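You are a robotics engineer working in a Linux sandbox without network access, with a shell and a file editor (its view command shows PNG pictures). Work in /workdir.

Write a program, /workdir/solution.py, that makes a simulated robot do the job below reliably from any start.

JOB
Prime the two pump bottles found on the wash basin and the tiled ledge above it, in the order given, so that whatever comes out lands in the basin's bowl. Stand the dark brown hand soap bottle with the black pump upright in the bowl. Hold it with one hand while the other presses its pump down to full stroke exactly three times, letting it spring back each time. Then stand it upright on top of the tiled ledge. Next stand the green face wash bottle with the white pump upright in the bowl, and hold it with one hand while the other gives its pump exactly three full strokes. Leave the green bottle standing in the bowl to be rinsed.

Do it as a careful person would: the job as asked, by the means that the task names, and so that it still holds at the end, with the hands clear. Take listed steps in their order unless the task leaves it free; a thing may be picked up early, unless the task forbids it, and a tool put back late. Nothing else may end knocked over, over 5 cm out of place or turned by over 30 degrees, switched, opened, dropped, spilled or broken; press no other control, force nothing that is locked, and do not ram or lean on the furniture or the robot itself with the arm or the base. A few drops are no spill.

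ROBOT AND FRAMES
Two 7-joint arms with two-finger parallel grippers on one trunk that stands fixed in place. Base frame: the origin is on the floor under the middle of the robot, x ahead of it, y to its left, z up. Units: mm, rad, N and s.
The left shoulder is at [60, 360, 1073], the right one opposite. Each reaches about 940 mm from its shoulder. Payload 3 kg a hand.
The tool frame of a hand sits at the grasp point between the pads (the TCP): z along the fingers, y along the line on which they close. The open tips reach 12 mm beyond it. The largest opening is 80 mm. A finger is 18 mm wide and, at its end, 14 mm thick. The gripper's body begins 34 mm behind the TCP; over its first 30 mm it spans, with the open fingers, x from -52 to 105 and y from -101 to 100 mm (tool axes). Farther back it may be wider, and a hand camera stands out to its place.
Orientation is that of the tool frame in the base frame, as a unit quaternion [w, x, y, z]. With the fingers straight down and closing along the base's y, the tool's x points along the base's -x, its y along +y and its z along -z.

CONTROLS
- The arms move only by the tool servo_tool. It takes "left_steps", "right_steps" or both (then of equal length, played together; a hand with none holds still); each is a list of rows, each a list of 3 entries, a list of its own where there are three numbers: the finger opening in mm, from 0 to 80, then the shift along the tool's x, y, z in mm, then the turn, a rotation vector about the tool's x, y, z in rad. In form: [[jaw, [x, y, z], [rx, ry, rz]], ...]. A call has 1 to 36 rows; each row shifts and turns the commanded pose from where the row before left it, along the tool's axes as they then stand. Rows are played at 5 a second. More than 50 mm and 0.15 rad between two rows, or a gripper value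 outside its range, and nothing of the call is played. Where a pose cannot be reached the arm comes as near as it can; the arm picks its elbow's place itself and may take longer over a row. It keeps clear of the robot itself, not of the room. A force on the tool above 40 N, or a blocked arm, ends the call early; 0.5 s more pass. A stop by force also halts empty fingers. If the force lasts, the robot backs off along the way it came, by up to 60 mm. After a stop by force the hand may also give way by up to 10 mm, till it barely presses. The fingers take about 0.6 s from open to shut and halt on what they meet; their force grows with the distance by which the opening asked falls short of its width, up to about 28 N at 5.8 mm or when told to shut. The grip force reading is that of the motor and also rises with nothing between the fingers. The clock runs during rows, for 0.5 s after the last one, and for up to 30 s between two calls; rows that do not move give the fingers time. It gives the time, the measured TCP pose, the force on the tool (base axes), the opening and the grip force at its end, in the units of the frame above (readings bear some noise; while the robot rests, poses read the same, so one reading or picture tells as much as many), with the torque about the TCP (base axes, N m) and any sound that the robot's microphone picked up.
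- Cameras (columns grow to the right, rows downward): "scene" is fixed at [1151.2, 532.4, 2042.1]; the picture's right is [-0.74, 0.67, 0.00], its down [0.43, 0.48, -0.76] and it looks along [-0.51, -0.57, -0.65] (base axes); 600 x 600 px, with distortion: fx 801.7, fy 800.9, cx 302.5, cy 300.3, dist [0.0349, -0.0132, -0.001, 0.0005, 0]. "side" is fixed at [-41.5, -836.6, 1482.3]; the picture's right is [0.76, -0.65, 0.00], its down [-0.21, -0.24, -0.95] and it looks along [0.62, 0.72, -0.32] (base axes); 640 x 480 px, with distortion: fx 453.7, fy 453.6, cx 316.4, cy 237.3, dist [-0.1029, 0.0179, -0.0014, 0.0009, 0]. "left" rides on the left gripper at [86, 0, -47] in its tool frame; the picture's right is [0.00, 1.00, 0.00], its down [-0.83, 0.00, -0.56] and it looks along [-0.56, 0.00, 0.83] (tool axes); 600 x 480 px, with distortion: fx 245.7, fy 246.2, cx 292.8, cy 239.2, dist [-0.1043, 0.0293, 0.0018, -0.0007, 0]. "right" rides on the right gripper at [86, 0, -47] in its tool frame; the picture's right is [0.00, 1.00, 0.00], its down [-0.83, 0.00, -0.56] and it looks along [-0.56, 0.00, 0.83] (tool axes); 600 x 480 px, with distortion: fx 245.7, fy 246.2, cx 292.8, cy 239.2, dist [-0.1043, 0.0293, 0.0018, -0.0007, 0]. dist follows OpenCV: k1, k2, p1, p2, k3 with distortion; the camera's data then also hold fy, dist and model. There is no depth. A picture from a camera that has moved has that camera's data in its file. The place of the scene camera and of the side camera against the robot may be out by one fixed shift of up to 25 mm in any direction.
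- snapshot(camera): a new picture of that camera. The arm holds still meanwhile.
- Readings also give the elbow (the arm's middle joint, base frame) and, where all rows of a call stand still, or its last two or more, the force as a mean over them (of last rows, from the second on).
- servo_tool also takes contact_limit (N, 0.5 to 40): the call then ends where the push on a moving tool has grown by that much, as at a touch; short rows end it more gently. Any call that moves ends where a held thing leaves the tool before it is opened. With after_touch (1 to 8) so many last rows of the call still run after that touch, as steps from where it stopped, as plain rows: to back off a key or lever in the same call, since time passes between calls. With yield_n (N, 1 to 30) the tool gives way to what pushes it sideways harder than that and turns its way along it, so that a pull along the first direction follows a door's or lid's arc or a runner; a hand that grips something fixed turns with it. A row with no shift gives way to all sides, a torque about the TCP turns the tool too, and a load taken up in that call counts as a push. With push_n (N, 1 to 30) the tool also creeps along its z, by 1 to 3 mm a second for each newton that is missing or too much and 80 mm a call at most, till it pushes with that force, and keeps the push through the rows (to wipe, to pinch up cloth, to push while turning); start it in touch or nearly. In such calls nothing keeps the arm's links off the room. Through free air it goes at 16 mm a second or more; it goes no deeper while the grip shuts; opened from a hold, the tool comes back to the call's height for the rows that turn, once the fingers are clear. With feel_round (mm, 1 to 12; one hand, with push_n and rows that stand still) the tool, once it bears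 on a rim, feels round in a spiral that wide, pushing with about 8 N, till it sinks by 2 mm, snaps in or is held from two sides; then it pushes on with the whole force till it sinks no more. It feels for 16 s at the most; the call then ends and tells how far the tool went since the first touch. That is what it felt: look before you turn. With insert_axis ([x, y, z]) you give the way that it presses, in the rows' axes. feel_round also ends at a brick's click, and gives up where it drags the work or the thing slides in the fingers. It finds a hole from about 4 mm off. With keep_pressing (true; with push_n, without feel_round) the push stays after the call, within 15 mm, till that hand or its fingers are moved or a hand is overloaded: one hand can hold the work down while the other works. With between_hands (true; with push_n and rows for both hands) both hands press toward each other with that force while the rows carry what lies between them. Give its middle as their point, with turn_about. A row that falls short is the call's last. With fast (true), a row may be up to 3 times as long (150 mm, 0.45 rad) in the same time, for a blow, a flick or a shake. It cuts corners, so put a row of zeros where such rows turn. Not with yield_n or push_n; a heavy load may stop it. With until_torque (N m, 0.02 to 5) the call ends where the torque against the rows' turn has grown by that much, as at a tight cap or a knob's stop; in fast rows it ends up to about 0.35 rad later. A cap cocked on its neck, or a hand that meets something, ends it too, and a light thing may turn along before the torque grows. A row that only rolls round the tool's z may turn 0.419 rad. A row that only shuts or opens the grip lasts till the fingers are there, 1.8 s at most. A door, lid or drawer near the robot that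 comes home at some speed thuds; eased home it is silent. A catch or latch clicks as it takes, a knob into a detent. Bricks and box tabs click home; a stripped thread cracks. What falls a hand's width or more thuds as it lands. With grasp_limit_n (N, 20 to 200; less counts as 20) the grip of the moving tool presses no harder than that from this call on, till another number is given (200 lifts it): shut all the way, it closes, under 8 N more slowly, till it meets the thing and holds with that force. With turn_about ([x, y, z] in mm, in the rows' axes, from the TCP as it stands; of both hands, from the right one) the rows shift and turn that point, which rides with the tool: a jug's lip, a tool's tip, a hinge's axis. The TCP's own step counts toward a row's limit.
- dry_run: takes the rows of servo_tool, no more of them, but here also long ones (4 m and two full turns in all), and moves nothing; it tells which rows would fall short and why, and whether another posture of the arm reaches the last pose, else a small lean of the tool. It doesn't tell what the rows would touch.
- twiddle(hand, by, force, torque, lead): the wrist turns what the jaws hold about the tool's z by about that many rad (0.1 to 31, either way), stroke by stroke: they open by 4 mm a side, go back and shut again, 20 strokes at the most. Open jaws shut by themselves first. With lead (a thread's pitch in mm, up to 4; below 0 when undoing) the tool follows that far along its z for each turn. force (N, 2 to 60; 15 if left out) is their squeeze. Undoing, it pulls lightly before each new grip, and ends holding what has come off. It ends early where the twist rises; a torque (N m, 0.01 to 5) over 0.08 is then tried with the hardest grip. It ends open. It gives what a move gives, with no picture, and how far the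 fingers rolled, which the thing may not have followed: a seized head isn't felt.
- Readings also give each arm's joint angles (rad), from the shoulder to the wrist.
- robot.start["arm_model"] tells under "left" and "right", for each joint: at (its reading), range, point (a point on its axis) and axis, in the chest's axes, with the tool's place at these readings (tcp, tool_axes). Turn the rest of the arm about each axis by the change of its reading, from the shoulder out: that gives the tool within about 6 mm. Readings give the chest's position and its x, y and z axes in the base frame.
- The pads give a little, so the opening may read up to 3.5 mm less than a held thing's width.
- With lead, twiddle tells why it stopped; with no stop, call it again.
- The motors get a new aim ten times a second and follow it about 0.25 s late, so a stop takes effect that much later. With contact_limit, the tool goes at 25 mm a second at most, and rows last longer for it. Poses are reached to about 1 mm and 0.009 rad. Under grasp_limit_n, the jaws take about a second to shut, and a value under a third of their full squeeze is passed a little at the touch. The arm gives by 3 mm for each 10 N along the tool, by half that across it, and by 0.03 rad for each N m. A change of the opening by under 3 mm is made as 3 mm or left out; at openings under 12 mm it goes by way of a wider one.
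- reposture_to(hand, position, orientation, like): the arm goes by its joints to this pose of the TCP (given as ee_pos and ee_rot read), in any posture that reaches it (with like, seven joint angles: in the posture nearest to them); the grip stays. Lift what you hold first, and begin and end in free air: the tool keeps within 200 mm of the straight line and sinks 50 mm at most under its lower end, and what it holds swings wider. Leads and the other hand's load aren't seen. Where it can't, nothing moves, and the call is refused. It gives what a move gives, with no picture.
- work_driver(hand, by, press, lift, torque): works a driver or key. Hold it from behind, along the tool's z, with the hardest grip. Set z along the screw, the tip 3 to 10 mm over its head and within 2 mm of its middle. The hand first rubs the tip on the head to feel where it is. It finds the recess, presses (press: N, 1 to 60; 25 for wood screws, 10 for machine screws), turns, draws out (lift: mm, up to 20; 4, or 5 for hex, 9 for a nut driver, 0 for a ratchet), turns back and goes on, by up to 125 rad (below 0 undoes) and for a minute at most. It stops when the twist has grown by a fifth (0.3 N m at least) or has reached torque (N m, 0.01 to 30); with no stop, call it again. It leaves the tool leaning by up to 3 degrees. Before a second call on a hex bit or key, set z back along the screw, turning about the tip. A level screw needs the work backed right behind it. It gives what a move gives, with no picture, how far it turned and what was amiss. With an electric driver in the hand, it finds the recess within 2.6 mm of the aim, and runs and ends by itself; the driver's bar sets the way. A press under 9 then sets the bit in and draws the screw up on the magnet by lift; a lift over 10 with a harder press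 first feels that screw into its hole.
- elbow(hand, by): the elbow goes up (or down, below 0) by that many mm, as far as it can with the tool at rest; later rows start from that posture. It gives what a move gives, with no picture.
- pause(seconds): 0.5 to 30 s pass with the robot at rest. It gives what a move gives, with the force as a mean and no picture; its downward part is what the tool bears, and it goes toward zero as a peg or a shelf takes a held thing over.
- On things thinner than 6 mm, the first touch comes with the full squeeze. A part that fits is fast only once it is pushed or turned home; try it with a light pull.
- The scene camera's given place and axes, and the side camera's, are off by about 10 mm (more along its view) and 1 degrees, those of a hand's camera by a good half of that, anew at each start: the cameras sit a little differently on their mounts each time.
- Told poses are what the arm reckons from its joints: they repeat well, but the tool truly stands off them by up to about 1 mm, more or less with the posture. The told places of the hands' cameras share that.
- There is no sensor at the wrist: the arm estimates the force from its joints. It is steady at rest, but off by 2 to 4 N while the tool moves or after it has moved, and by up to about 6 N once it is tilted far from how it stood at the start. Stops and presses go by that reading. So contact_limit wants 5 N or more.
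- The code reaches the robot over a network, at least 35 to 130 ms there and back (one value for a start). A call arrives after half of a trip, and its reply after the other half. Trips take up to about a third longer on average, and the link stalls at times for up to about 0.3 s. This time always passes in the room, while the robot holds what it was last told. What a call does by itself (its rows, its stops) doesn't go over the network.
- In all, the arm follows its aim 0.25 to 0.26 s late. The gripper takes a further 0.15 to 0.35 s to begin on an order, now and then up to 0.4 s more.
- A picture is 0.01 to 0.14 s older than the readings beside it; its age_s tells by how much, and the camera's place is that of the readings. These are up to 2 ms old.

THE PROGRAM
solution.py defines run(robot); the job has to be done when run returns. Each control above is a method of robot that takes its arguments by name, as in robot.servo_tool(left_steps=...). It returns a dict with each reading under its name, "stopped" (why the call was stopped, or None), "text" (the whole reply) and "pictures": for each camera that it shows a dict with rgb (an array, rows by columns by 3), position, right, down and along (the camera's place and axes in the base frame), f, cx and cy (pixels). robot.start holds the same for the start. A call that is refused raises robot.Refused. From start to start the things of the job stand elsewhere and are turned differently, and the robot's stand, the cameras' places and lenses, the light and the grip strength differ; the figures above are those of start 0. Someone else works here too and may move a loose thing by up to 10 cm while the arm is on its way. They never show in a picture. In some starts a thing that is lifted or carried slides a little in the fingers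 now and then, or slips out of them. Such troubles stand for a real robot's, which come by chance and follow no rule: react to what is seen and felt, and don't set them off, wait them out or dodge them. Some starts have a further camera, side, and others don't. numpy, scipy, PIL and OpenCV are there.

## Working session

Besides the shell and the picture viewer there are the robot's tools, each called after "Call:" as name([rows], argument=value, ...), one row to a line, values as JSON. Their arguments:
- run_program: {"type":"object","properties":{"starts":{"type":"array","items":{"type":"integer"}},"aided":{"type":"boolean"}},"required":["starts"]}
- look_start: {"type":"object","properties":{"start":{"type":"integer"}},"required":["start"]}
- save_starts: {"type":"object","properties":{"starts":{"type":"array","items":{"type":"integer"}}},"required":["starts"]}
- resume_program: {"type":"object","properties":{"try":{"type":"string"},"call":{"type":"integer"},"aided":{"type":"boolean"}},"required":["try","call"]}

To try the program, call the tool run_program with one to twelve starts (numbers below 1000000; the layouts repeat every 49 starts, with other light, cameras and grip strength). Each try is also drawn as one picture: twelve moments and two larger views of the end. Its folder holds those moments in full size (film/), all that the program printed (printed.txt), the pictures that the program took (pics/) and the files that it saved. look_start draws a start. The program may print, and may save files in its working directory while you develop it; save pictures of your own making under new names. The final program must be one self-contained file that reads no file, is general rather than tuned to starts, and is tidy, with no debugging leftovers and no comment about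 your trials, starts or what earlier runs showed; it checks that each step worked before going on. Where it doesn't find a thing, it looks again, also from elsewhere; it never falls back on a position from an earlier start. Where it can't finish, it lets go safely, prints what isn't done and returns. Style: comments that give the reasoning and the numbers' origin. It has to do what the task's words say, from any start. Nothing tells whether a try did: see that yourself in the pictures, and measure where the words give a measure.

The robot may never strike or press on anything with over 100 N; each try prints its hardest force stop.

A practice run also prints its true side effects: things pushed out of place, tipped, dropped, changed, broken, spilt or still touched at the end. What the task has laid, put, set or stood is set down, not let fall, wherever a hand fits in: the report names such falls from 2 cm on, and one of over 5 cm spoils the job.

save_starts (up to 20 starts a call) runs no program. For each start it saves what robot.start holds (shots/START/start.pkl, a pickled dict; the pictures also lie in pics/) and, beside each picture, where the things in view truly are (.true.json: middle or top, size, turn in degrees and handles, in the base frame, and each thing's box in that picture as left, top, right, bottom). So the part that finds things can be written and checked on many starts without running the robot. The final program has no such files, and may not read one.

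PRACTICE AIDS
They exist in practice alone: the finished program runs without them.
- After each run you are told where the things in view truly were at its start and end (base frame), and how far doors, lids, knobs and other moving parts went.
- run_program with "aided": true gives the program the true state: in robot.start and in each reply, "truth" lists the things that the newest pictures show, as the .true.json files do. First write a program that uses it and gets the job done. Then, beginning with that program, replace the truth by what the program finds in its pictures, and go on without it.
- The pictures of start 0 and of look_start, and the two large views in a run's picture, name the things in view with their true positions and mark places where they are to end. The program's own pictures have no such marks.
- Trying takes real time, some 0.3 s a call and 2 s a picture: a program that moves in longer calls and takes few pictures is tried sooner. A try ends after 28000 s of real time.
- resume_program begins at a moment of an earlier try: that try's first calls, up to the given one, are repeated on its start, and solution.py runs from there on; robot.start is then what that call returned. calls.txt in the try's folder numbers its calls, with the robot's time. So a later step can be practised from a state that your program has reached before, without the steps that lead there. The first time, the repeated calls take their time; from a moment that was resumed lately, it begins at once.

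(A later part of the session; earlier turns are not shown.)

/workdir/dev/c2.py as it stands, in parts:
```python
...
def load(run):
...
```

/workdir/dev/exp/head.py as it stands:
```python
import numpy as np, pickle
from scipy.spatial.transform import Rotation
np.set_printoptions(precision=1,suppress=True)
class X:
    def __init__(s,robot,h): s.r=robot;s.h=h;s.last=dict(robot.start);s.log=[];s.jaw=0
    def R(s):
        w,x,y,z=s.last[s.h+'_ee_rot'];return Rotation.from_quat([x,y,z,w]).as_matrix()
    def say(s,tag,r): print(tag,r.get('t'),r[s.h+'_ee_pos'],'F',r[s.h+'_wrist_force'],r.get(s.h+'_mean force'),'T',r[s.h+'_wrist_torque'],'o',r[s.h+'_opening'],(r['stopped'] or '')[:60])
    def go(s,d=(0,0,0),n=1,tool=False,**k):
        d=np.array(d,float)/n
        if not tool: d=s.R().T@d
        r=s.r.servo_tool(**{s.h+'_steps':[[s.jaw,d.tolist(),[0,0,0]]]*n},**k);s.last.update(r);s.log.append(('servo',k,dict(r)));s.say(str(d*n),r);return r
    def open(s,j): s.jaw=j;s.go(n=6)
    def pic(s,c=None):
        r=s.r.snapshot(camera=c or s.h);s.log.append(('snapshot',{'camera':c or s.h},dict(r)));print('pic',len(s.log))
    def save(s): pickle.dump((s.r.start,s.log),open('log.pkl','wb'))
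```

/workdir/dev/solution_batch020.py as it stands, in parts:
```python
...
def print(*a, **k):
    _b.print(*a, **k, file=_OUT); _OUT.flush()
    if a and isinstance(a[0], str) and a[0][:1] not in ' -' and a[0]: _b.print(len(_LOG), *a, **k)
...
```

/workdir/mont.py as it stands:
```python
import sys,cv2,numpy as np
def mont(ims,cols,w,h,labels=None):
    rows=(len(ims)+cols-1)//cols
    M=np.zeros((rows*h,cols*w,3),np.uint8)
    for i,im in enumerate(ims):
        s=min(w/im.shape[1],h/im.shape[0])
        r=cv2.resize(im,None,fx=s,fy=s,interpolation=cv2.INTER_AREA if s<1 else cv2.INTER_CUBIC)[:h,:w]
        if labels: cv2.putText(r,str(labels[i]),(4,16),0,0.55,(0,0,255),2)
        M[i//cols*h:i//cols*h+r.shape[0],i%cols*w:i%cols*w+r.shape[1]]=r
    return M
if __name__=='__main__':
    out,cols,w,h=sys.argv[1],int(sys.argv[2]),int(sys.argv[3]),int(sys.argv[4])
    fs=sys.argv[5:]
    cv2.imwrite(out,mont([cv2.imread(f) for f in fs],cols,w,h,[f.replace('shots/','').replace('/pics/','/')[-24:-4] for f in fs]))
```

Call:
run_program(starts=[249,250,254,258,263,270,275,281,288,292,294,299])

```text
start 249: the program ran to its end; ended at 382 s after 192 calls; force stops 0; side effects: none; picture: runs/025_start249/film.png
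truly, at the start (base frame, mm): hand soap bottle middle [606.0, 64.0, 949.0], turned -43.0 degrees; wash basin bowl top [360.0, 255.0, 766.0], turned 180.0 degrees; hand soap pump middle [600.0, 65.0, 1041.0], slid to -0.0 (shut 0.0, open 11.0); tiled ledge top [750.0, -100.0, 1195.0], turned 180.0 degrees; face wash bottle middle [723.0, 93.0, 1261.0], turned 53.0 degrees; face wash pump middle [727.0, 89.0, 1349.0], slid to -0.0 (shut 0.0, open 11.0)
truly, at the end (base frame, mm): hand soap bottle middle [724.0, 417.0, 1264.0], turned -13.0 degrees; wash basin bowl top [360.0, 255.0, 766.0], turned 180.0 degrees; hand soap pump middle [718.0, 415.0, 1356.0], slid to -0.0 (shut 0.0, open 11.0); tiled ledge top [750.0, -100.0, 1195.0], turned 180.0 degrees; face wash bottle middle [330.0, 200.0, 833.0], turned 42.0 degrees; face wash pump middle [333.0, 196.0, 921.0], slid to -0.0 (shut 0.0, open 11.0)
truly, parts that move: hand soap pump slides from 0 (shut) to 11 (open) mm: -0 at the start, -0 to 11 on the way, -0 at the end; face wash pump slides from 0 (shut) to 11 (open) mm: -0 at the start, -0 to 11 on the way, -0 at the end; basin tap lever turns from 0 (shut) to 24 (open) degrees: -0 at the start, -0 to -0 on the way, -0 at the end; basin tap collar turns from -45 (shut) to 45 (open) degrees: 0 at the start, 0 to 0 on the way, 0 at the end; full flush key slides from 0 (shut) to 5 (open) mm: -0 at the start, -0 to -0 on the way, -0 at the end; short flush key slides from 0 (shut) to 5 (open) mm: -0 at the start, -0 to -0 on the way, -0 at the end

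start 250: the program ran to its end; ended at 481 s after 217 calls; force stops 1, the hardest at 40 N; side effects: none; picture: runs/025_start250/film.png
truly, at the start (base frame, mm): hand soap bottle middle [427.0, -380.0, 949.0], turned -83.0 degrees; wash basin bowl top [400.0, -110.0, 766.0], turned 135.0 degrees; hand soap pump middle [423.0, -375.0, 1041.0], slid to -0.0 (shut 0.0, open 11.0); tiled ledge top [424.0, -636.0, 1195.0], turned 135.0 degrees; face wash bottle middle [470.0, -503.0, 1261.0], turned 16.0 degrees; face wash pump middle [471.0, -509.0, 1349.0], slid to -0.0 (shut 0.0, open 11.0)
truly, at the end (base frame, mm): hand soap bottle middle [767.0, -252.0, 1264.0], turned 7.0 degrees; wash basin bowl top [400.0, -110.0, 766.0], turned 135.0 degrees; hand soap pump middle [762.0, -256.0, 1356.0], slid to -0.0 (shut 0.0, open 11.0); tiled ledge top [424.0, -636.0, 1195.0], turned 135.0 degrees; face wash bottle middle [341.0, -129.0, 833.0], turned -53.0 degrees; face wash pump middle [337.0, -132.0, 921.0], slid to -0.0 (shut 0.0, open 11.0); nose spray cap middle [518.0, -608.0, 1277.0], turned -170.0 degrees; nose spray bottle middle [518.0, -608.0, 1229.0], turned -170.0 degrees; hay fever tablet box middle [463.0, -699.0, 1283.0], turned -141.0 degrees; cotton pad box middle [449.0, -694.0, 1229.0], turned 133.0 degrees; deodorant cap middle [236.0, -799.0, 1306.0], turned -165.0 degrees
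truly, parts that move: hand soap pump slides from 0 (shut) to 11 (open) mm: -0 at the start, -0 to 11 on the way, -0 at the end; face wash pump slides from 0 (shut) to 11 (open) mm: -0 at the start, -0 to 11 on the way, -0 at the end; basin tap lever turns from 0 (shut) to 24 (open) degrees: -0 at the start, -0 to -0 on the way, -0 at the end; basin tap collar turns from -45 (shut) to 45 (open) degrees: 0 at the start, 0 to 0 on the way, 0 at the end

start 254: the program ran to its end; ended at 380 s after 192 calls; force stops 0; side effects: none; picture: runs/025_start254/film.png
truly, at the start (base frame, mm): hand soap bottle middle [603.0, 79.0, 949.0], turned 54.0 degrees; wash basin bowl top [360.0, 255.0, 766.0], turned 180.0 degrees; hand soap pump middle [602.0, 73.0, 1041.0], slid to -0.0 (shut 0.0, open 11.0); tiled ledge top [750.0, -100.0, 1195.0], turned 180.0 degrees; face wash bottle middle [692.0, 89.0, 1261.0], turned -56.0 degrees; face wash pump middle [688.0, 86.0, 1349.0], slid to -0.0 (shut 0.0, open 11.0)
truly, at the end (base frame, mm): hand soap bottle middle [719.0, 477.0, 1264.0], turned 104.0 degrees; wash basin bowl top [360.0, 255.0, 766.0], turned 180.0 degrees; hand soap pump middle [723.0, 473.0, 1356.0], slid to -0.0 (shut 0.0, open 11.0); tiled ledge top [750.0, -100.0, 1195.0], turned 180.0 degrees; face wash bottle middle [320.0, 257.0, 833.0], turned -82.0 degrees; face wash pump middle [315.0, 256.0, 921.0], slid to -0.0 (shut 0.0, open 11.0)
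truly, parts that move: hand soap pump slides from 0 (shut) to 11 (open) mm: -0 at the start, -0 to 11 on the way, -0 at the end; face wash pump slides from 0 (shut) to 11 (open) mm: -0 at the start, -0 to 11 on the way, -0 at the end; basin tap lever turns from 0 (shut) to 24 (open) degrees: -0 at the start, -0 to -0 on the way, -0 at the end; basin tap collar turns from -45 (shut) to 45 (open) degrees: 0 at the start, 0 to 0 on the way, 0 at the end; full flush key slides from 0 (shut) to 5 (open) mm: -0 at the start, -0 to -0 on the way, -0 at the end

start 258: the program ran to its end; ended at 740 s after 279 calls; force stops 1, the hardest at 40 N; side effects: hand soap tipped; hand soap on the floor; hand soap was dropped, not set down; picture: runs/025_start258/film.png
truly, at the start (base frame, mm): hand soap bottle middle [647.0, -15.0, 949.0], turned -13.0 degrees; wash basin bowl top [410.0, 155.0, 766.0], turned 180.0 degrees; hand soap pump middle [641.0, -17.0, 1041.0], slid to -0.0 (shut 0.0, open 11.0); tiled ledge top [800.0, -200.0, 1195.0], turned 180.0 degrees; face wash bottle middle [766.0, -69.0, 1261.0], turned -72.0 degrees; face wash pump middle [761.0, -71.0, 1349.0], slid to -0.0 (shut 0.0, open 11.0)
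truly, at the end (base frame, mm): wash basin bowl top [410.0, 155.0, 766.0], turned 180.0 degrees; tiled ledge top [800.0, -200.0, 1195.0], turned 180.0 degrees; face wash bottle middle [385.0, 209.0, 833.0], turned -141.0 degrees; face wash pump middle [381.0, 213.0, 921.0], slid to -0.0 (shut 0.0, open 11.0)
truly, parts that move: hand soap pump slides from 0 (shut) to 11 (open) mm: -0 at the start, -0 to 11 on the way, -0 at the end; face wash pump slides from 0 (shut) to 11 (open) mm: -0 at the start, -0 to 11 on the way, -0 at the end; dental wall cabinet right door turns from 0 (shut) to 100 (open) degrees: 0 at the start, 0 to 0 on the way, 0 at the end; basin tap lever turns from 0 (shut) to 24 (open) degrees: -0 at the start, -0 to -0 on the way, -0 at the end; basin tap collar turns from -45 (shut) to 45 (open) degrees: 0 at the start, 0 to 0 on the way, 0 at the end; full flush key slides from 0 (shut) to 5 (open) mm: -0 at the start, -0 to -0 on the way, -0 at the end
Setback: the hand soap bottle doesn't stand where it was put
The hand soap bottle wasn't seen at the end.

start 263: the program ran to its end; ended at 403 s after 199 calls; force stops 0; side effects: none; picture: runs/025_start263/film.png
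truly, at the start (base frame, mm): hand soap bottle middle [678.0, 260.0, 949.0], turned -102.0 degrees; wash basin bowl top [460.0, 305.0, 766.0], turned -180.0 degrees; hand soap pump middle [676.0, 266.0, 1041.0], slid to -0.0 (shut 0.0, open 11.0); tiled ledge top [850.0, -50.0, 1195.0], turned -180.0 degrees; face wash bottle middle [862.0, 372.0, 1261.0], turned 34.0 degrees; face wash pump middle [865.0, 368.0, 1349.0], slid to -0.0 (shut 0.0, open 11.0); body oil cap middle [828.0, -358.0, 1311.0], turned -120.0 degrees; body oil bottle middle [828.0, -358.0, 1248.0], turned -120.0 degrees; deodorant cap middle [832.0, -298.0, 1306.0], turned -120.0 degrees; hair paste cap middle [832.0, -415.0, 1270.0], turned -120.0 degrees; deodorant stick middle [832.0, -298.0, 1245.0], turned -120.0 degrees; hair paste pot middle [832.0, -415.0, 1230.0], turned -120.0 degrees; face wipe pack middle [802.0, -513.0, 1209.0]; perfume cap middle [874.0, -378.0, 1341.0], turned -120.0 degrees; perfume bottle middle [874.0, -378.0, 1261.0], turned -120.0 degrees; black basket middle [874.0, -352.0, 1242.0], turned 180.0 degrees
truly, at the end (base frame, mm): hand soap bottle middle [806.0, 7.0, 1264.0], turned -122.0 degrees; wash basin bowl top [460.0, 305.0, 766.0], turned -180.0 degrees; hand soap pump middle [806.0, 13.0, 1356.0], slid to -0.0 (shut 0.0, open 11.0); tiled ledge top [850.0, -50.0, 1195.0], turned -180.0 degrees; face wash bottle middle [471.0, 226.0, 833.0], turned 59.0 degrees; face wash pump middle [476.0, 223.0, 921.0], slid to -0.0 (shut 0.0, open 11.0)
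truly, parts that move: hand soap pump slides from 0 (shut) to 11 (open) mm: -0 at the start, -0 to 11 on the way, -0 at the end; face wash pump slides from 0 (shut) to 11 (open) mm: -0 at the start, -0 to 11 on the way, -0 at the end; basin tap lever turns from 0 (shut) to 24 (open) degrees: -0 at the start, -0 to -0 on the way, -0 at the end; basin tap collar turns from -45 (shut) to 45 (open) degrees: 0 at the start, 0 to 0 on the way, 0 at the end; full flush key slides from 0 (shut) to 5 (open) mm: -0 at the start, -0 to -0 on the way, -0 at the end; short flush key slides from 0 (shut) to 5 (open) mm: -0 at the start, -0 to -0 on the way, -0 at the end

start 270: the program ran to its end; ended at 403 s after 192 calls; force stops 1, the hardest at 40 N; side effects: none; picture: runs/025_start270/film.png
truly, at the start (base frame, mm): hand soap bottle middle [539.0, -303.0, 949.0], turned 117.0 degrees; wash basin bowl top [400.0, -110.0, 766.0], turned 135.0 degrees; hand soap pump middle [544.0, -307.0, 1041.0], slid to -0.0 (shut 0.0, open 11.0); tiled ledge top [424.0, -636.0, 1195.0], turned 135.0 degrees; face wash bottle middle [551.0, -483.0, 1261.0], turned 39.0 degrees; face wash pump middle [554.0, -487.0, 1349.0], slid to -0.0 (shut 0.0, open 11.0)
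truly, at the end (base frame, mm): hand soap bottle middle [755.0, -265.0, 1264.0], turned 47.0 degrees; wash basin bowl top [400.0, -110.0, 766.0], turned 135.0 degrees; hand soap pump middle [753.0, -272.0, 1356.0], slid to -0.0 (shut 0.0, open 11.0); tiled ledge top [424.0, -636.0, 1195.0], turned 135.0 degrees; face wash bottle middle [343.0, -129.0, 833.0], turned -51.0 degrees; face wash pump middle [339.0, -132.0, 921.0], slid to -0.0 (shut 0.0, open 11.0); nose spray cap middle [518.0, -608.0, 1277.0], turned -170.0 degrees; nose spray bottle middle [518.0, -608.0, 1229.0], turned -170.0 degrees; hay fever tablet box middle [463.0, -699.0, 1283.0], turned -141.0 degrees; cotton pad box middle [449.0, -694.0, 1229.0], turned 133.0 degrees; deodorant cap middle [236.0, -799.0, 1306.0], turned -165.0 degrees
truly, parts that move: hand soap pump slides from 0 (shut) to 11 (open) mm: -0 at the start, -0 to 11 on the way, -0 at the end; face wash pump slides from 0 (shut) to 11 (open) mm: -0 at the start, -0 to 11 on the way, -0 at the end; basin tap lever turns from 0 (shut) to 24 (open) degrees: -0 at the start, -0 to -0 on the way, -0 at the end; basin tap collar turns from -45 (shut) to 45 (open) degrees: 0 at the start, 0 to 0 on the way, 0 at the end
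Setback: the left arm strays from the posture that was foreseen

start 275: the program ran to its end; ended at 450 s after 216 calls; force stops 0; side effects: none; picture: runs/025_start275/film.png
truly, at the start (base frame, mm): hand soap bottle middle [611.0, -59.0, 949.0], turned -28.0 degrees; wash basin bowl top [360.0, 105.0, 766.0], turned -180.0 degrees; hand soap pump middle [605.0, -59.0, 1041.0], slid to -0.0 (shut 0.0, open 11.0); tiled ledge top [750.0, -250.0, 1195.0], turned -180.0 degrees; face wash bottle middle [750.0, -22.0, 1261.0], turned -113.0 degrees; face wash pump middle [745.0, -20.0, 1349.0], slid to -0.0 (shut 0.0, open 11.0)
truly, at the end (base frame, mm): hand soap bottle middle [722.0, 284.0, 1264.0], turned -168.0 degrees; wash basin bowl top [360.0, 105.0, 766.0], turned -180.0 degrees; hand soap pump middle [727.0, 288.0, 1356.0], slid to -0.0 (shut 0.0, open 11.0); tiled ledge top [750.0, -250.0, 1195.0], turned -180.0 degrees; face wash bottle middle [320.0, 105.0, 833.0], turned -43.0 degrees; face wash pump middle [316.0, 101.0, 921.0], slid to -0.0 (shut 0.0, open 11.0)
truly, parts that move: hand soap pump slides from 0 (shut) to 11 (open) mm: -0 at the start, -0 to 11 on the way, -0 at the end; face wash pump slides from 0 (shut) to 11 (open) mm: -0 at the start, -0 to 11 on the way, -0 at the end; basin tap lever turns from 0 (shut) to 24 (open) degrees: -0 at the start, -0 to -0 on the way, -0 at the end; basin tap collar turns from -45 (shut) to 45 (open) degrees: 0 at the start, 0 to 0 on the way, 0 at the end; full flush key slides from 0 (shut) to 5 (open) mm: -0 at the start, -0 to -0 on the way, -0 at the end; electric toothbrush power button slides from 0 (shut) to 3 (open) mm: -0 at the start, -0 to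 -0 on the way, -0 at the end; short flush key slides from 0 (shut) to 5 (open) mm: -0 at the start, -0 to -0 on the way, -0 at the end

start 281: the program ran to its end; ended at 390 s after 198 calls; force stops 0; side effects: none; picture: runs/025_start281/film.png
truly, at the start (base frame, mm): hand soap bottle middle [559.0, 39.0, 949.0], turned -72.0 degrees; wash basin bowl top [360.0, 255.0, 766.0], turned 180.0 degrees; hand soap pump middle [555.0, 43.0, 1041.0], slid to -0.0 (shut 0.0, open 11.0); tiled ledge top [750.0, -100.0, 1195.0], turned 180.0 degrees; face wash bottle middle [740.0, 225.0, 1261.0], turned 141.0 degrees; face wash pump middle [743.0, 229.0, 1349.0], slid to -0.0 (shut 0.0, open 11.0)
truly, at the end (base frame, mm): hand soap bottle middle [723.0, 495.0, 1264.0], turned -57.0 degrees; wash basin bowl top [360.0, 255.0, 766.0], turned 180.0 degrees; hand soap pump middle [718.0, 498.0, 1356.0], slid to -0.0 (shut 0.0, open 11.0); tiled ledge top [750.0, -100.0, 1195.0], turned 180.0 degrees; face wash bottle middle [322.0, 254.0, 833.0], turned -79.0 degrees; face wash pump middle [317.0, 253.0, 921.0], slid to -0.0 (shut 0.0, open 11.0)
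truly, parts that move: hand soap pump slides from 0 (shut) to 11 (open) mm: -0 at the start, -0 to 11 on the way, -0 at the end; face wash pump slides from 0 (shut) to 11 (open) mm: -0 at the start, -0 to 11 on the way, -0 at the end; basin tap lever turns from 0 (shut) to 24 (open) degrees: -0 at the start, -0 to -0 on the way, -0 at the end; basin tap collar turns from -45 (shut) to 45 (open) degrees: 0 at the start, 0 to 0 on the way, 0 at the end; full flush key slides from 0 (shut) to 5 (open) mm: -0 at the start, -0 to -0 on the way, -0 at the end; electric toothbrush power button slides from 0 (shut) to 3 (open) mm: -0 at the start, -0 to -0 on the way, -0 at the end; short flush key slides from 0 (shut) to 5 (open) mm: -0 at the start, -0 to -0 on the way, -0 at the end

start 288: the program ran to its end; ended at 402 s after 191 calls; force stops 1, the hardest at 40 N; side effects: none; picture: runs/025_start288/film.png
truly, at the start (base frame, mm): hand soap bottle middle [414.0, -393.0, 949.0], turned 57.0 degrees; wash basin bowl top [435.0, -74.0, 766.0], turned 135.0 degrees; hand soap pump middle [414.0, -399.0, 1041.0], slid to -0.0 (shut 0.0, open 11.0); tiled ledge top [460.0, -601.0, 1195.0], turned 135.0 degrees; face wash bottle middle [696.0, -288.0, 1261.0], turned -6.0 degrees; face wash pump middle [696.0, -293.0, 1349.0], slid to -0.0 (shut 0.0, open 11.0)
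truly, at the end (base frame, mm): hand soap bottle middle [468.0, -530.0, 1264.0], turned 38.0 degrees; wash basin bowl top [435.0, -74.0, 766.0], turned 135.0 degrees; hand soap pump middle [465.0, -536.0, 1356.0], slid to -0.0 (shut 0.0, open 11.0); tiled ledge top [460.0, -601.0, 1195.0], turned 135.0 degrees; face wash bottle middle [389.0, -138.0, 833.0], turned -40.0 degrees; face wash pump middle [386.0, -143.0, 921.0], slid to -0.0 (shut 0.0, open 11.0); nose spray cap middle [553.0, -573.0, 1277.0], turned -170.0 degrees; deodorant cap middle [272.0, -764.0, 1306.0], turned -165.0 degrees; hay fever tablet box middle [499.0, -664.0, 1283.0], turned -141.0 degrees; nose spray bottle middle [553.0, -573.0, 1229.0], turned -170.0 degrees; serum cap middle [315.0, -776.0, 1348.0], turned -165.0 degrees; cotton pad box middle [484.0, -658.0, 1229.0], turned 133.0 degrees; deodorant stick middle [272.0, -764.0, 1245.0], turned -165.0 degrees; serum bottle middle [315.0, -776.0, 1265.0], turned -165.0 degrees
truly, parts that move: hand soap pump slides from 0 (shut) to 11 (open) mm: -0 at the start, -0 to 11 on the way, -0 at the end; face wash pump slides from 0 (shut) to 11 (open) mm: -0 at the start, -0 to 11 on the way, -0 at the end; basin tap lever turns from 0 (shut) to 24 (open) degrees: -0 at the start, -0 to -0 on the way, -0 at the end; basin tap collar turns from -45 (shut) to 45 (open) degrees: 0 at the start, 0 to 0 on the way, 0 at the end; full flush key slides from 0 (shut) to 5 (open) mm: -0 at the start, -0 to -0 on the way, -0 at the end; electric toothbrush power button slides from 0 (shut) to 3 (open) mm: -0 at the start, -0 to -0 on the way, -0 at the end
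Setback: the hand soap bottle doesn't stand where it was put

start 292: the program ran to its end; ended at 436 s after 209 calls; force stops 0; side effects: none; picture: runs/025_start292/film.png
truly, at the start (base frame, mm): hand soap bottle middle [580.0, 52.0, 949.0], turned 164.0 degrees; wash basin bowl top [360.0, 205.0, 766.0], turned -180.0 degrees; hand soap pump middle [586.0, 53.0, 1041.0], slid to -0.0 (shut 0.0, open 11.0); tiled ledge top [750.0, -150.0, 1195.0], turned -180.0 degrees; face wash bottle middle [696.0, 159.0, 1261.0], turned 125.0 degrees; face wash pump middle [700.0, 162.0, 1349.0], slid to -0.0 (shut 0.0, open 11.0); deodorant cap middle [732.0, -398.0, 1306.0], turned -120.0 degrees; deodorant stick middle [732.0, -398.0, 1245.0], turned -120.0 degrees; body oil cap middle [728.0, -458.0, 1311.0], turned -120.0 degrees; body oil bottle middle [728.0, -458.0, 1248.0], turned -120.0 degrees; serum bottle middle [772.0, -376.0, 1265.0], turned -120.0 degrees; serum cap middle [772.0, -376.0, 1348.0], turned -120.0 degrees; hair paste cap middle [732.0, -515.0, 1270.0], turned -120.0 degrees; black basket middle [774.0, -452.0, 1242.0], turned 180.0 degrees; perfume cap middle [774.0, -478.0, 1341.0], turned -120.0 degrees; perfume bottle middle [774.0, -478.0, 1261.0], turned -120.0 degrees
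truly, at the end (base frame, mm): hand soap bottle middle [707.0, -73.0, 1264.0], turned -123.0 degrees; wash basin bowl top [360.0, 205.0, 766.0], turned -180.0 degrees; hand soap pump middle [708.0, -67.0, 1356.0], slid to -0.0 (shut 0.0, open 11.0); tiled ledge top [750.0, -150.0, 1195.0], turned -180.0 degrees; face wash bottle middle [331.0, 260.0, 833.0], turned -123.0 degrees; face wash pump middle [327.0, 263.0, 921.0], slid to -0.0 (shut 0.0, open 11.0)
truly, parts that move: hand soap pump slides from 0 (shut) to 11 (open) mm: -0 at the start, -0 to 11 on the way, -0 at the end; face wash pump slides from 0 (shut) to 11 (open) mm: -0 at the start, -0 to 11 on the way, -0 at the end; basin tap lever turns from 0 (shut) to 24 (open) degrees: -0 at the start, -0 to -0 on the way, -0 at the end; basin tap collar turns from -45 (shut) to 45 (open) degrees: 0 at the start, 0 to 0 on the way, 0 at the end; dental wall cabinet right door turns from 0 (shut) to 100 (open) degrees: 0 at the start, 0 to 0 on the way, 0 at the end
Setback: the face wash bottle slid in the fingers

start 294: the program ran to its end; ended at 402 s after 190 calls; force stops 0; side effects: none; picture: runs/025_start294/film.png
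truly, at the start (base frame, mm): hand soap bottle middle [440.0, -375.0, 949.0], turned 63.0 degrees; wash basin bowl top [400.0, -110.0, 766.0], turned 135.0 degrees; hand soap pump middle [440.0, -381.0, 1041.0], slid to -0.0 (shut 0.0, open 11.0); tiled ledge top [424.0, -636.0, 1195.0], turned 135.0 degrees; face wash bottle middle [704.0, -375.0, 1261.0], turned 153.0 degrees; face wash pump middle [706.0, -371.0, 1349.0], slid to -0.0 (shut 0.0, open 11.0)
truly, at the end (base frame, mm): hand soap bottle middle [432.0, -565.0, 1264.0], turned 39.0 degrees; wash basin bowl top [400.0, -110.0, 766.0], turned 135.0 degrees; hand soap pump middle [429.0, -571.0, 1356.0], slid to -0.0 (shut 0.0, open 11.0); tiled ledge top [424.0, -636.0, 1195.0], turned 135.0 degrees; face wash bottle middle [464.0, -60.0, 833.0], turned 103.0 degrees; face wash pump middle [469.0, -58.0, 921.0], slid to -0.0 (shut 0.0, open 11.0); nose spray cap middle [518.0, -608.0, 1277.0], turned -170.0 degrees; nose spray bottle middle [518.0, -608.0, 1229.0], turned -170.0 degrees; hay fever tablet box middle [463.0, -699.0, 1283.0], turned -141.0 degrees; cotton pad box middle [449.0, -694.0, 1229.0], turned 133.0 degrees
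truly, parts that move: hand soap pump slides from 0 (shut) to 11 (open) mm: -0 at the start, -0 to 11 on the way, -0 at the end; face wash pump slides from 0 (shut) to 11 (open) mm: -0 at the start, -0 to 11 on the way, -0 at the end; basin tap lever turns from 0 (shut) to 24 (open) degrees: -0 at the start, -0 to -0 on the way, -0 at the end; basin tap collar turns from -45 (shut) to 45 (open) degrees: 0 at the start, 0 to 0 on the way, 0 at the end

start 299: the program ran to its end; ended at 549 s after 245 calls; force stops 0; side effects: none; picture: runs/025_start299/film.png
truly, at the start (base frame, mm): hand soap bottle middle [427.0, -380.0, 949.0], turned -83.0 degrees; wash basin bowl top [400.0, -110.0, 766.0], turned 135.0 degrees; hand soap pump middle [423.0, -375.0, 1041.0], slid to -0.0 (shut 0.0, open 11.0); tiled ledge top [424.0, -636.0, 1195.0], turned 135.0 degrees; face wash bottle middle [470.0, -503.0, 1261.0], turned 16.0 degrees; face wash pump middle [471.0, -509.0, 1349.0], slid to -0.0 (shut 0.0, open 11.0)
truly, at the end (base frame, mm): hand soap bottle middle [712.0, -308.0, 1264.0], turned -2.0 degrees; wash basin bowl top [400.0, -110.0, 766.0], turned 135.0 degrees; hand soap pump middle [706.0, -311.0, 1356.0], slid to -0.0 (shut 0.0, open 11.0); tiled ledge top [424.0, -636.0, 1195.0], turned 135.0 degrees; face wash bottle middle [343.0, -125.0, 833.0], turned -58.0 degrees; face wash pump middle [338.0, -128.0, 921.0], slid to -0.0 (shut 0.0, open 11.0); nose spray cap middle [518.0, -608.0, 1277.0], turned -170.0 degrees; nose spray bottle middle [518.0, -608.0, 1229.0], turned -170.0 degrees; hay fever tablet box middle [463.0, -699.0, 1283.0], turned -141.0 degrees; cotton pad box middle [449.0, -694.0, 1229.0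], turned 133.0 degrees
truly, parts that move: hand soap pump slides from 0 (shut) to 11 (open) mm: -0 at the start, -0 to 11 on the way, -0 at the end; face wash pump slides from 0 (shut) to 11 (open) mm: -0 at the start, -0 to 11 on the way, -0 at the end; basin tap lever turns from 0 (shut) to 24 (open) degrees: -0 at the start, -0 to -0 on the way, -0 at the end; basin tap collar turns from -45 (shut) to 45 (open) degrees: 0 at the start, 0 to 0 on the way, 0 at the end; full flush key slides from 0 (shut) to 5 (open) mm: -0 at the start, -0 to -0 on the way, -0 at the end
```

```bash
cd /workdir; ls runs/025_start258 runs/025_start258/film; ls runs/025_start258/pics | grep png | tr '\n' ' '; sed -n 95,125p runs/025_start258/calls.txt
```

```text
runs/025_start258:
calls.txt
film
film.png
pics
printed.txt
solution.py

runs/025_start258/film:
00_0s.png
01_25s.png
02_78s.png
03_102s.png
04_144s.png
05_182s.png
06_241s.png
07_301s.png
08_428s.png
09_540s.png
10_670s.png
11_740s.png
000_left.png 000_right.png 000_scene.png 000_side.png 010_left.png 011_right.png 012_scene.png 013_side.png 014_left.png 016_right.png 017_scene.png 018_side.png 023_right.png 024_scene.png 025_side.png 027_right.png 029_right.png 042_right.png 049_left.png 050_right.png 051_scene.png 052_side.png 057_left.png 058_scene.png 059_side.png 061_left.png 063_left.png 107_left.png 108_right.png 109_scene.png 110_side.png 115_left.png 116_scene.png 117_side.png 119_left.png 121_left.png 135_left.png 141_left.png 142_right.png 143_scene.png 144_side.png 149_left.png 157_right.png 165_left.png 173_right.png 182_left.png 183_scene.png 184_side.png 186_left.png 188_left.png 199_left.png 204_left.png 205_right.png 206_scene.png 207_side.png 211_left.png 219_right.png 227_left.png 235_right.png 243_right.png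 244_scene.png 245_side.png 247_right.png 249_right.png 284_left.png 285_right.png 286_scene.png 287_side.png 291_left.png 299_right.png 306_left.png 314_right.png 95 198.9 s snapshot
96 199.1 s snapshot
97 199.2 s snapshot
98 201.0 s servo_tool
99 201.1 s snapshot
100 202.4 s servo_tool
101 202.4 s snapshot
102 204.0 s servo_tool
103 206.3 s servo_tool
104 208.1 s servo_tool
105 214.5 s servo_tool
106 220.9 s servo_tool
107 221.7 s servo_tool
108 224.7 s servo_tool
109 226.8 s servo_tool
110 228.1 s servo_tool
111 230.3 s servo_tool
112 232.3 s servo_tool
113 232.3 s snapshot
114 234.4 s servo_tool
115 240.9 s servo_tool
116 243.5 s servo_tool
117 247.8 s servo_tool
118 247.9 s snapshot
119 248.0 s snapshot
120 248.1 s snapshot
121 248.2 s snapshot
122 259.2 s servo_tool
123 261.2 s servo_tool
124 262.9 s servo_tool
125 263.0 s snapshot
```

View /workdir/runs/025_start258/film.png

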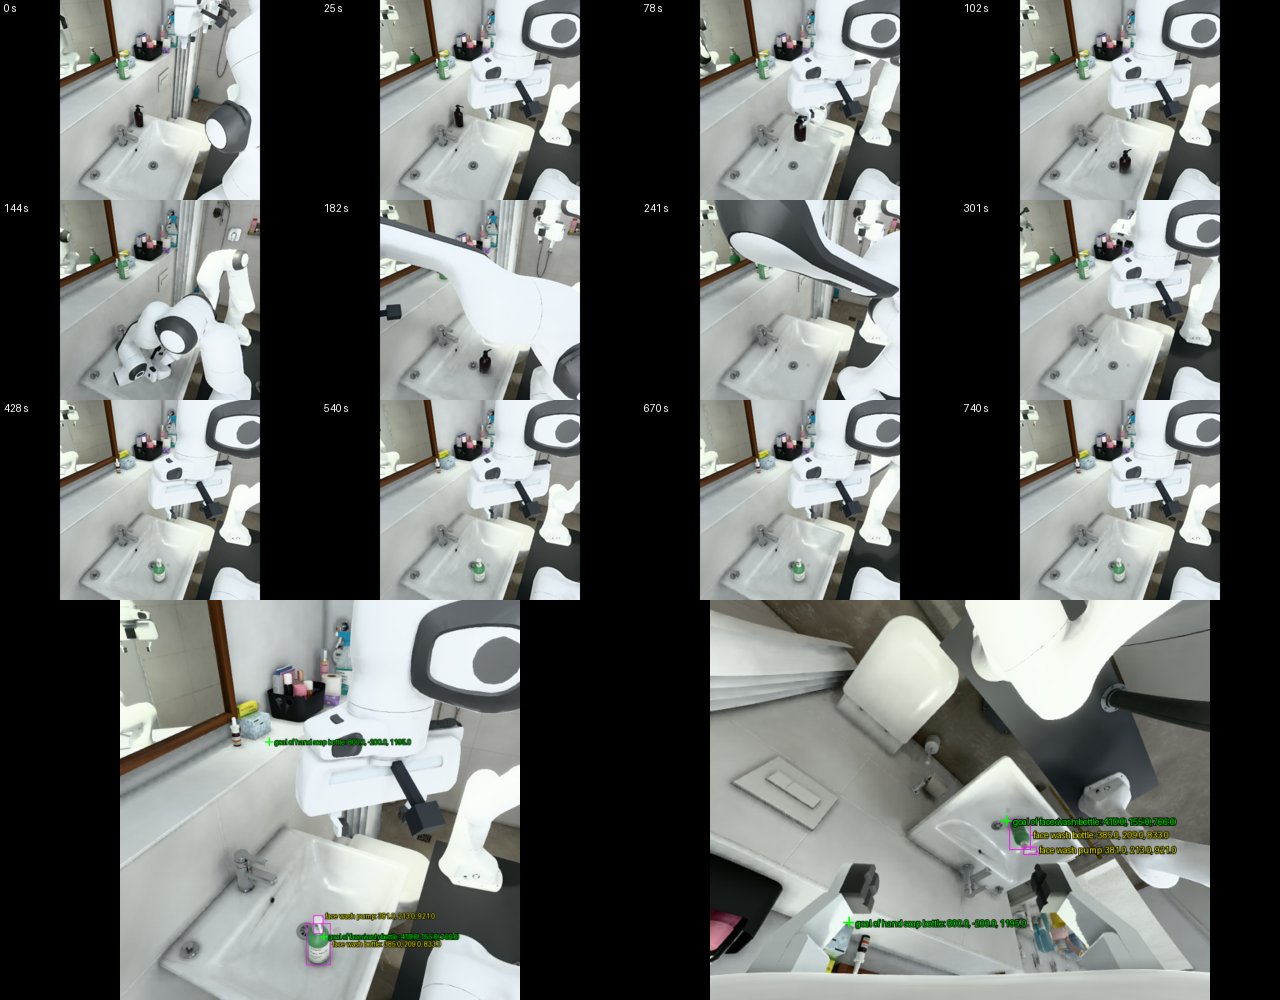

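```bash
cd /workdir && cat dev/exp/head.py > solution.py && cat >> solution.py <<'EOF'
def tr(r):
    print('   ', [(t['name'][5:], t.get('centre'), t.get('yaw'), t.get('tilt')) for t in r.get('truth', []) if 'hand soap' in t['name']])
def run(robot):
    x = X(robot, 'left'); x.say('start', robot.start); print(x.R()); tr(robot.start)
    for c in ('left', 'right', 'side', 'scene'):
        x.pic(c); tr(x.log[-1][2])
    x.save()
EOF
```

```text
(no output)
```

Call:
resume_program(try="025_start258", call=108, aided=true)

```text
start 258: the program ran to its end; ended at 225 s after 4 calls; force stops 0; side effects: hand soap is still touched; hand soap pump is still touched; picture: runs/026_start258/film.png
truly, at the start (base frame, mm): hand soap bottle middle [647.0, -15.0, 949.0], turned -13.0 degrees; wash basin bowl top [410.0, 155.0, 766.0], turned 180.0 degrees; hand soap pump middle [641.0, -17.0, 1041.0], slid to -0.0 (shut 0.0, open 11.0); tiled ledge top [800.0, -200.0, 1195.0], turned 180.0 degrees; face wash bottle middle [766.0, -69.0, 1261.0], turned -72.0 degrees; face wash pump middle [761.0, -71.0, 1349.0], slid to -0.0 (shut 0.0, open 11.0)
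truly, at the end (base frame, mm): hand soap bottle middle [767.0, 380.0, 1268.0], turned -27.0 degrees; wash basin bowl top [410.0, 155.0, 766.0], turned 180.0 degrees; hand soap pump middle [769.0, 404.0, 1357.0], slid to -0.0 (shut 0.0, open 11.0); tiled ledge top [800.0, -200.0, 1195.0], turned 180.0 degrees; face wash bottle middle [766.0, -69.0, 1261.0], turned -72.0 degrees; face wash pump middle [761.0, -71.0, 1349.0], slid to -0.0 (shut 0.0, open 11.0); empty plaster box middle [771.0, 508.0, 1222.0], turned -110.0 degrees; basin tap lever middle [630.0, 167.0, 1009.0], turned to -0.0 degrees (shut 0.0, open 24.0); basin tap collar middle [648.0, 167.0, 989.0], turned to 0.0 degrees (shut -45.0, open 45.0)
truly, parts that move: hand soap pump slides from 0 (shut) to 11 (open) mm: -0 at the start, -0 to 11 on the way, -0 at the end; face wash pump slides from 0 (shut) to 11 (open) mm: -0 at the start, -0 to -0 on the way, -0 at the end; dental wall cabinet right door turns from 0 (shut) to 100 (open) degrees: 0 at the start, 0 to 0 on the way, 0 at the end; basin tap lever turns from 0 (shut) to 24 (open) degrees: -0 at the start, -0 to -0 on the way, -0 at the end; basin tap collar turns from -45 (shut) to 45 (open) degrees: 0 at the start, 0 to 0 on the way, 0 at the end; full flush key slides from 0 (shut) to 5 (open) mm: -0 at the start, -0 to -0 on the way, -0 at the end
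start 224.7 [770.6, 391.2, 1347.6] F [1.7, 2.5, 1.5] None T [-0.57, 0.42, -0.15] o 23.2 stopped in row 12 (left hand): the force on the tool changed
[[ 0.1  0.9  0.3]
 [ 0.3 -0.3  0.9]
 [ 0.9  0.  -0.3]]
    [('soap bottle', [767.0, 380.0, 1268.0], -27.0, 16), ('soap pump', [769.0, 403.0, 1357.0], None, None)]
pic 1
    [('soap bottle', [767.0, 380.0, 1268.0], -27.0, 16), ('soap pump', [769.0, 404.0, 1357.0], None, None)]
pic 2
    [('soap bottle', [767.0, 380.0, 1268.0], -27.0, 16), ('soap pump', [768.0, 404.0, 1357.0], None, None)]
pic 3
    [('soap bottle', [767.0, 380.0, 1268.0], -27.0, 16), ('soap pump', [769.0, 404.0, 1357.0], None, None)]
pic 4
    [('soap bottle', [767.0, 380.0, 1268.0], -27.0, 16), ('soap pump', [769.0, 404.0, 1357.0], None, None)]
```

```bash
cd /workdir && python3 - <<'EOF'
import sys,cv2;sys.path[:0]=['/workdir']
from mont import mont
import pickle
st,log=pickle.load(open('runs/026_start258/log.pkl','rb'))
ims=[cv2.imread('runs/025_start258/pics/%s.png'%n) for n in ('119_left','121_left')];names=['119','121']
for n,k,r in log:
    for c,p in r['pictures'].items():
        if c in('left','right','side'): ims.append(p['rgb'][...,::-1].copy());names.append('touch '+c)
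ims.append(cv2.imread('runs/025_start258/pics/135_left.png'));names.append('135 after')
cv2.imwrite('view/a.png',mont(ims,3,560,448,names))
EOF
```

```text
(no output)
```

View /workdir/view/a.png

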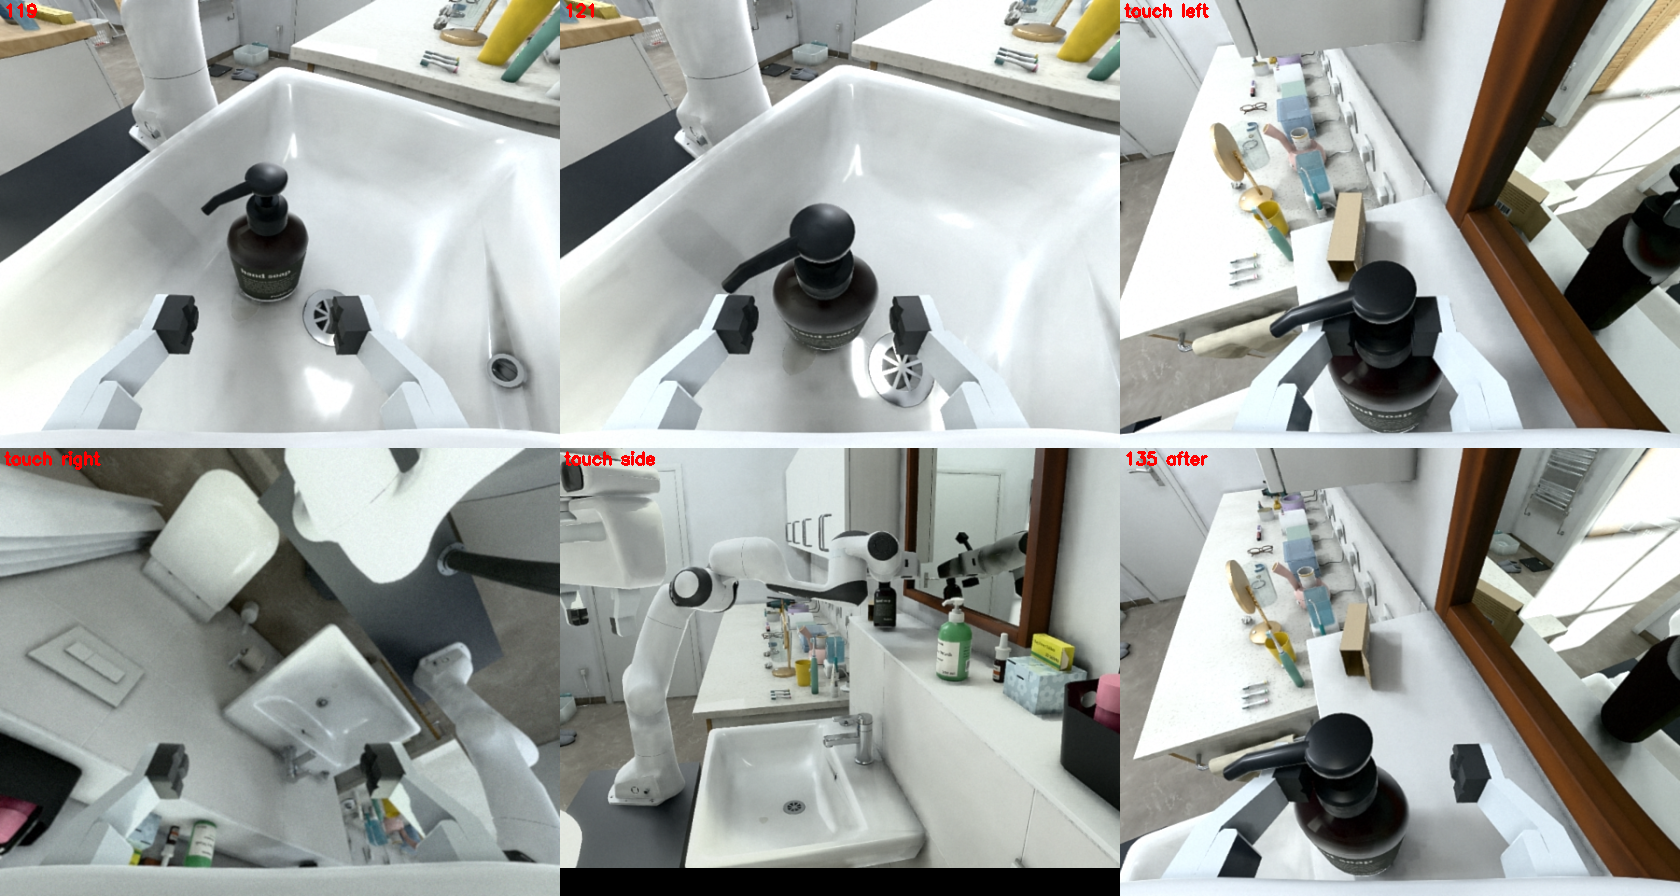

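```bash
cd /workdir
cat > dev/early.py <<'EOF'
import pickle,sys,glob,numpy as np
from scipy.spatial.transform import Rotation
for d in sorted(sum((glob.glob(a) for a in sys.argv[1:]),[])):
    try: st,log=pickle.load(open(d+'/log.pkl','rb'))
    except Exception: continue
    prev={'left':80,'right':80};grip=None
    for i,(n,k,r) in enumerate(log,1):
        if n!='servo_tool': continue
        h='left' if 'left_steps' in k else 'right';j=k[h+'_steps'][0][0]
        if j==0 and prev[h]>0: grip=(i,r[h+'_opening'],r[h+'_ee_pos'][2])
        if j>0 and prev[h]==0 and grip[1]>15:
            q=log[i-2][2];z=q[h+'_ee_pos'][2]
            lev=lambda z:max(l for l in(766.5,880,1195) if l+40<z and (l!=880 or z>990))
            sl=(z-lev(z))-(grip[2]-lev(grip[2]))
            w,x,y,zz=q[h+'_ee_rot'];R=Rotation.from_quat([x,y,zz,w]).as_matrix()
            if sl>8: print(d[5:],'grip call',grip[0],'before open',i-1,h,'level',lev(z),'slide %.0f'%sl,'o',grip[1],q[h+'_opening'],'tilt %.0f'%np.degrees(np.arcsin(-R[2,2])),'top' if R[2,0]>0 else 'und','soap' if grip[2]-lev(grip[2])>130 else 'green','next z',[round(log[m][2].get(h+'_ee_pos',[0,0,0])[2]-z) for m in range(i-1,i+2)])
        prev[h]=j
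EOF
python3 dev/early.py 'runs/01[3469]*' 'runs/02[04]*'
```

```text
Traceback (most recent call last):
  File "/workdir/dev/early.py", line 12, in <module>
    q=log[i-2][2];z=q[h+'_ee_pos'][2]
                    ~^^^^^^^^^^^^^
KeyError: 'right_ee_pos'
```

```bash
cd /workdir && sed -i "s/            q=log\[i-2\]\[2\];z=/            q=log[i-2][2] if h+'_ee_pos' in log[i-2][2] else r;z=/" dev/early.py && python3 dev/early.py 'runs/01[3469]*' 'runs/02[04]*'
```

```text
013_start103 grip call 211 before open 227 left level 880 slide 221 o 28.5 58.0 tilt 33 und green next z [0, -129, -217]
013_start126 grip call 145 before open 161 right level 880 slide 163 o 28.7 57.6 tilt 43 und green next z [0, -97, -207]
013_start128 grip call 111 before open 127 right level 1195 slide 66 o 27.5 58.1 tilt 65 und soap next z [0, -15, 7]
013_start132 grip call 19 before open 26 left level 766.5 slide 21 o 28.6 23.7 tilt 20 top soap next z [-1, 29, -920]
014_start200 grip call 132 before open 138 left level 1195 slide 20 o 28.5 26.9 tilt 30 top soap next z [0, -1, 22]
016_start200 grip call 102 before open 108 left level 1195 slide 15 o 28.5 28.9 tilt 20 top soap next z [0, -16, -16]
016_start207 grip call 126 before open 129 left level 1195 slide 103 o 28.2 0.0 tilt 20 top green next z [31, 15, -19]
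016_start209 grip call 103 before open 107 left level 766.5 slide 26 o 28.4 23.8 tilt 20 und soap next z [0, -26, -26]
019_start215 grip call 23 before open 27 right level 880 slide 32 o 28.1 23.9 tilt 50 top soap next z [0, -12, -12]
019_start216 grip call 23 before open 27 left level 880 slide 31 o 28.8 23.8 tilt 20 top soap next z [0, -31, -31]
019_start223 grip call 137 before open 143 left level 766.5 slide 18 o 27.4 27.4 tilt 30 und green next z [0, -22, -22]
019_start225 grip call 102 before open 106 right level 766.5 slide 20 o 28.3 23.5 tilt 20 und soap next z [0, -1, -1]
020_start227 grip call 104 before open 110 left level 1195 slide 14 o 28.3 28.0 tilt 20 top soap next z [0, -17, -17]
020_start228 grip call 26 before open 32 left level 766.5 slide 15 o 28.7 28.1 tilt 30 top soap next z [0, -17, -17]
020_start229 grip call 127 before open 129 left level 1195 slide 98 o 27.5 0.0 tilt 30 und green next z [25, -7, -17]
020_start229 grip call 163 before open 168 left level 766.5 slide 19 o 28.1 26.0 tilt 30 und green next z [0, -20, -20]
020_start231 grip call 102 before open 108 right level 1195 slide 14 o 27.8 27.5 tilt 40 top soap next z [0, -17, -16]
024_start241 grip call 101 before open 106 right level 1195 slide 20 o 28.7 26.1 tilt 30 top soap next z [0, -20, -20]
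024_start241 grip call 159 before open 163 left level 1195 slide 31 o 28.7 23.4 tilt 40 top green next z [1, -33, -33]
024_start242 grip call 105 before open 112 left level 1195 slide 8 o 27.7 27.3 tilt 50 top soap next z [0, -12, -12]
024_start243 grip call 126 before open 130 right level 1195 slide 23 o 28.2 23.5 tilt 19 und green next z [0, -26, -26]
024_start243 grip call 153 before open 156 right level 1195 slide 102 o 28.9 0.0 tilt 30 und green next z [118, 97, -19]Traceback (most recent call last):
  File "/workdir/dev/early.py", line 14, in <module>
    sl=(z-lev(z))-(grip[2]-lev(grip[2]))
                           ~~~^^^^^^^^^
  File "/workdir/dev/early.py", line 13, in <lambda>
    lev=lambda z:max(l for l in(766.5,880,1195) if l+40<z and (l!=880 or z>990))
                 ~~~^^^^^^^^^^^^^^^^^^^^^^^^^^^^^^^^^^^^^^^^^^^^^^^^^^^^^^^^^^^^
ValueError: max() iterable argument is empty
```

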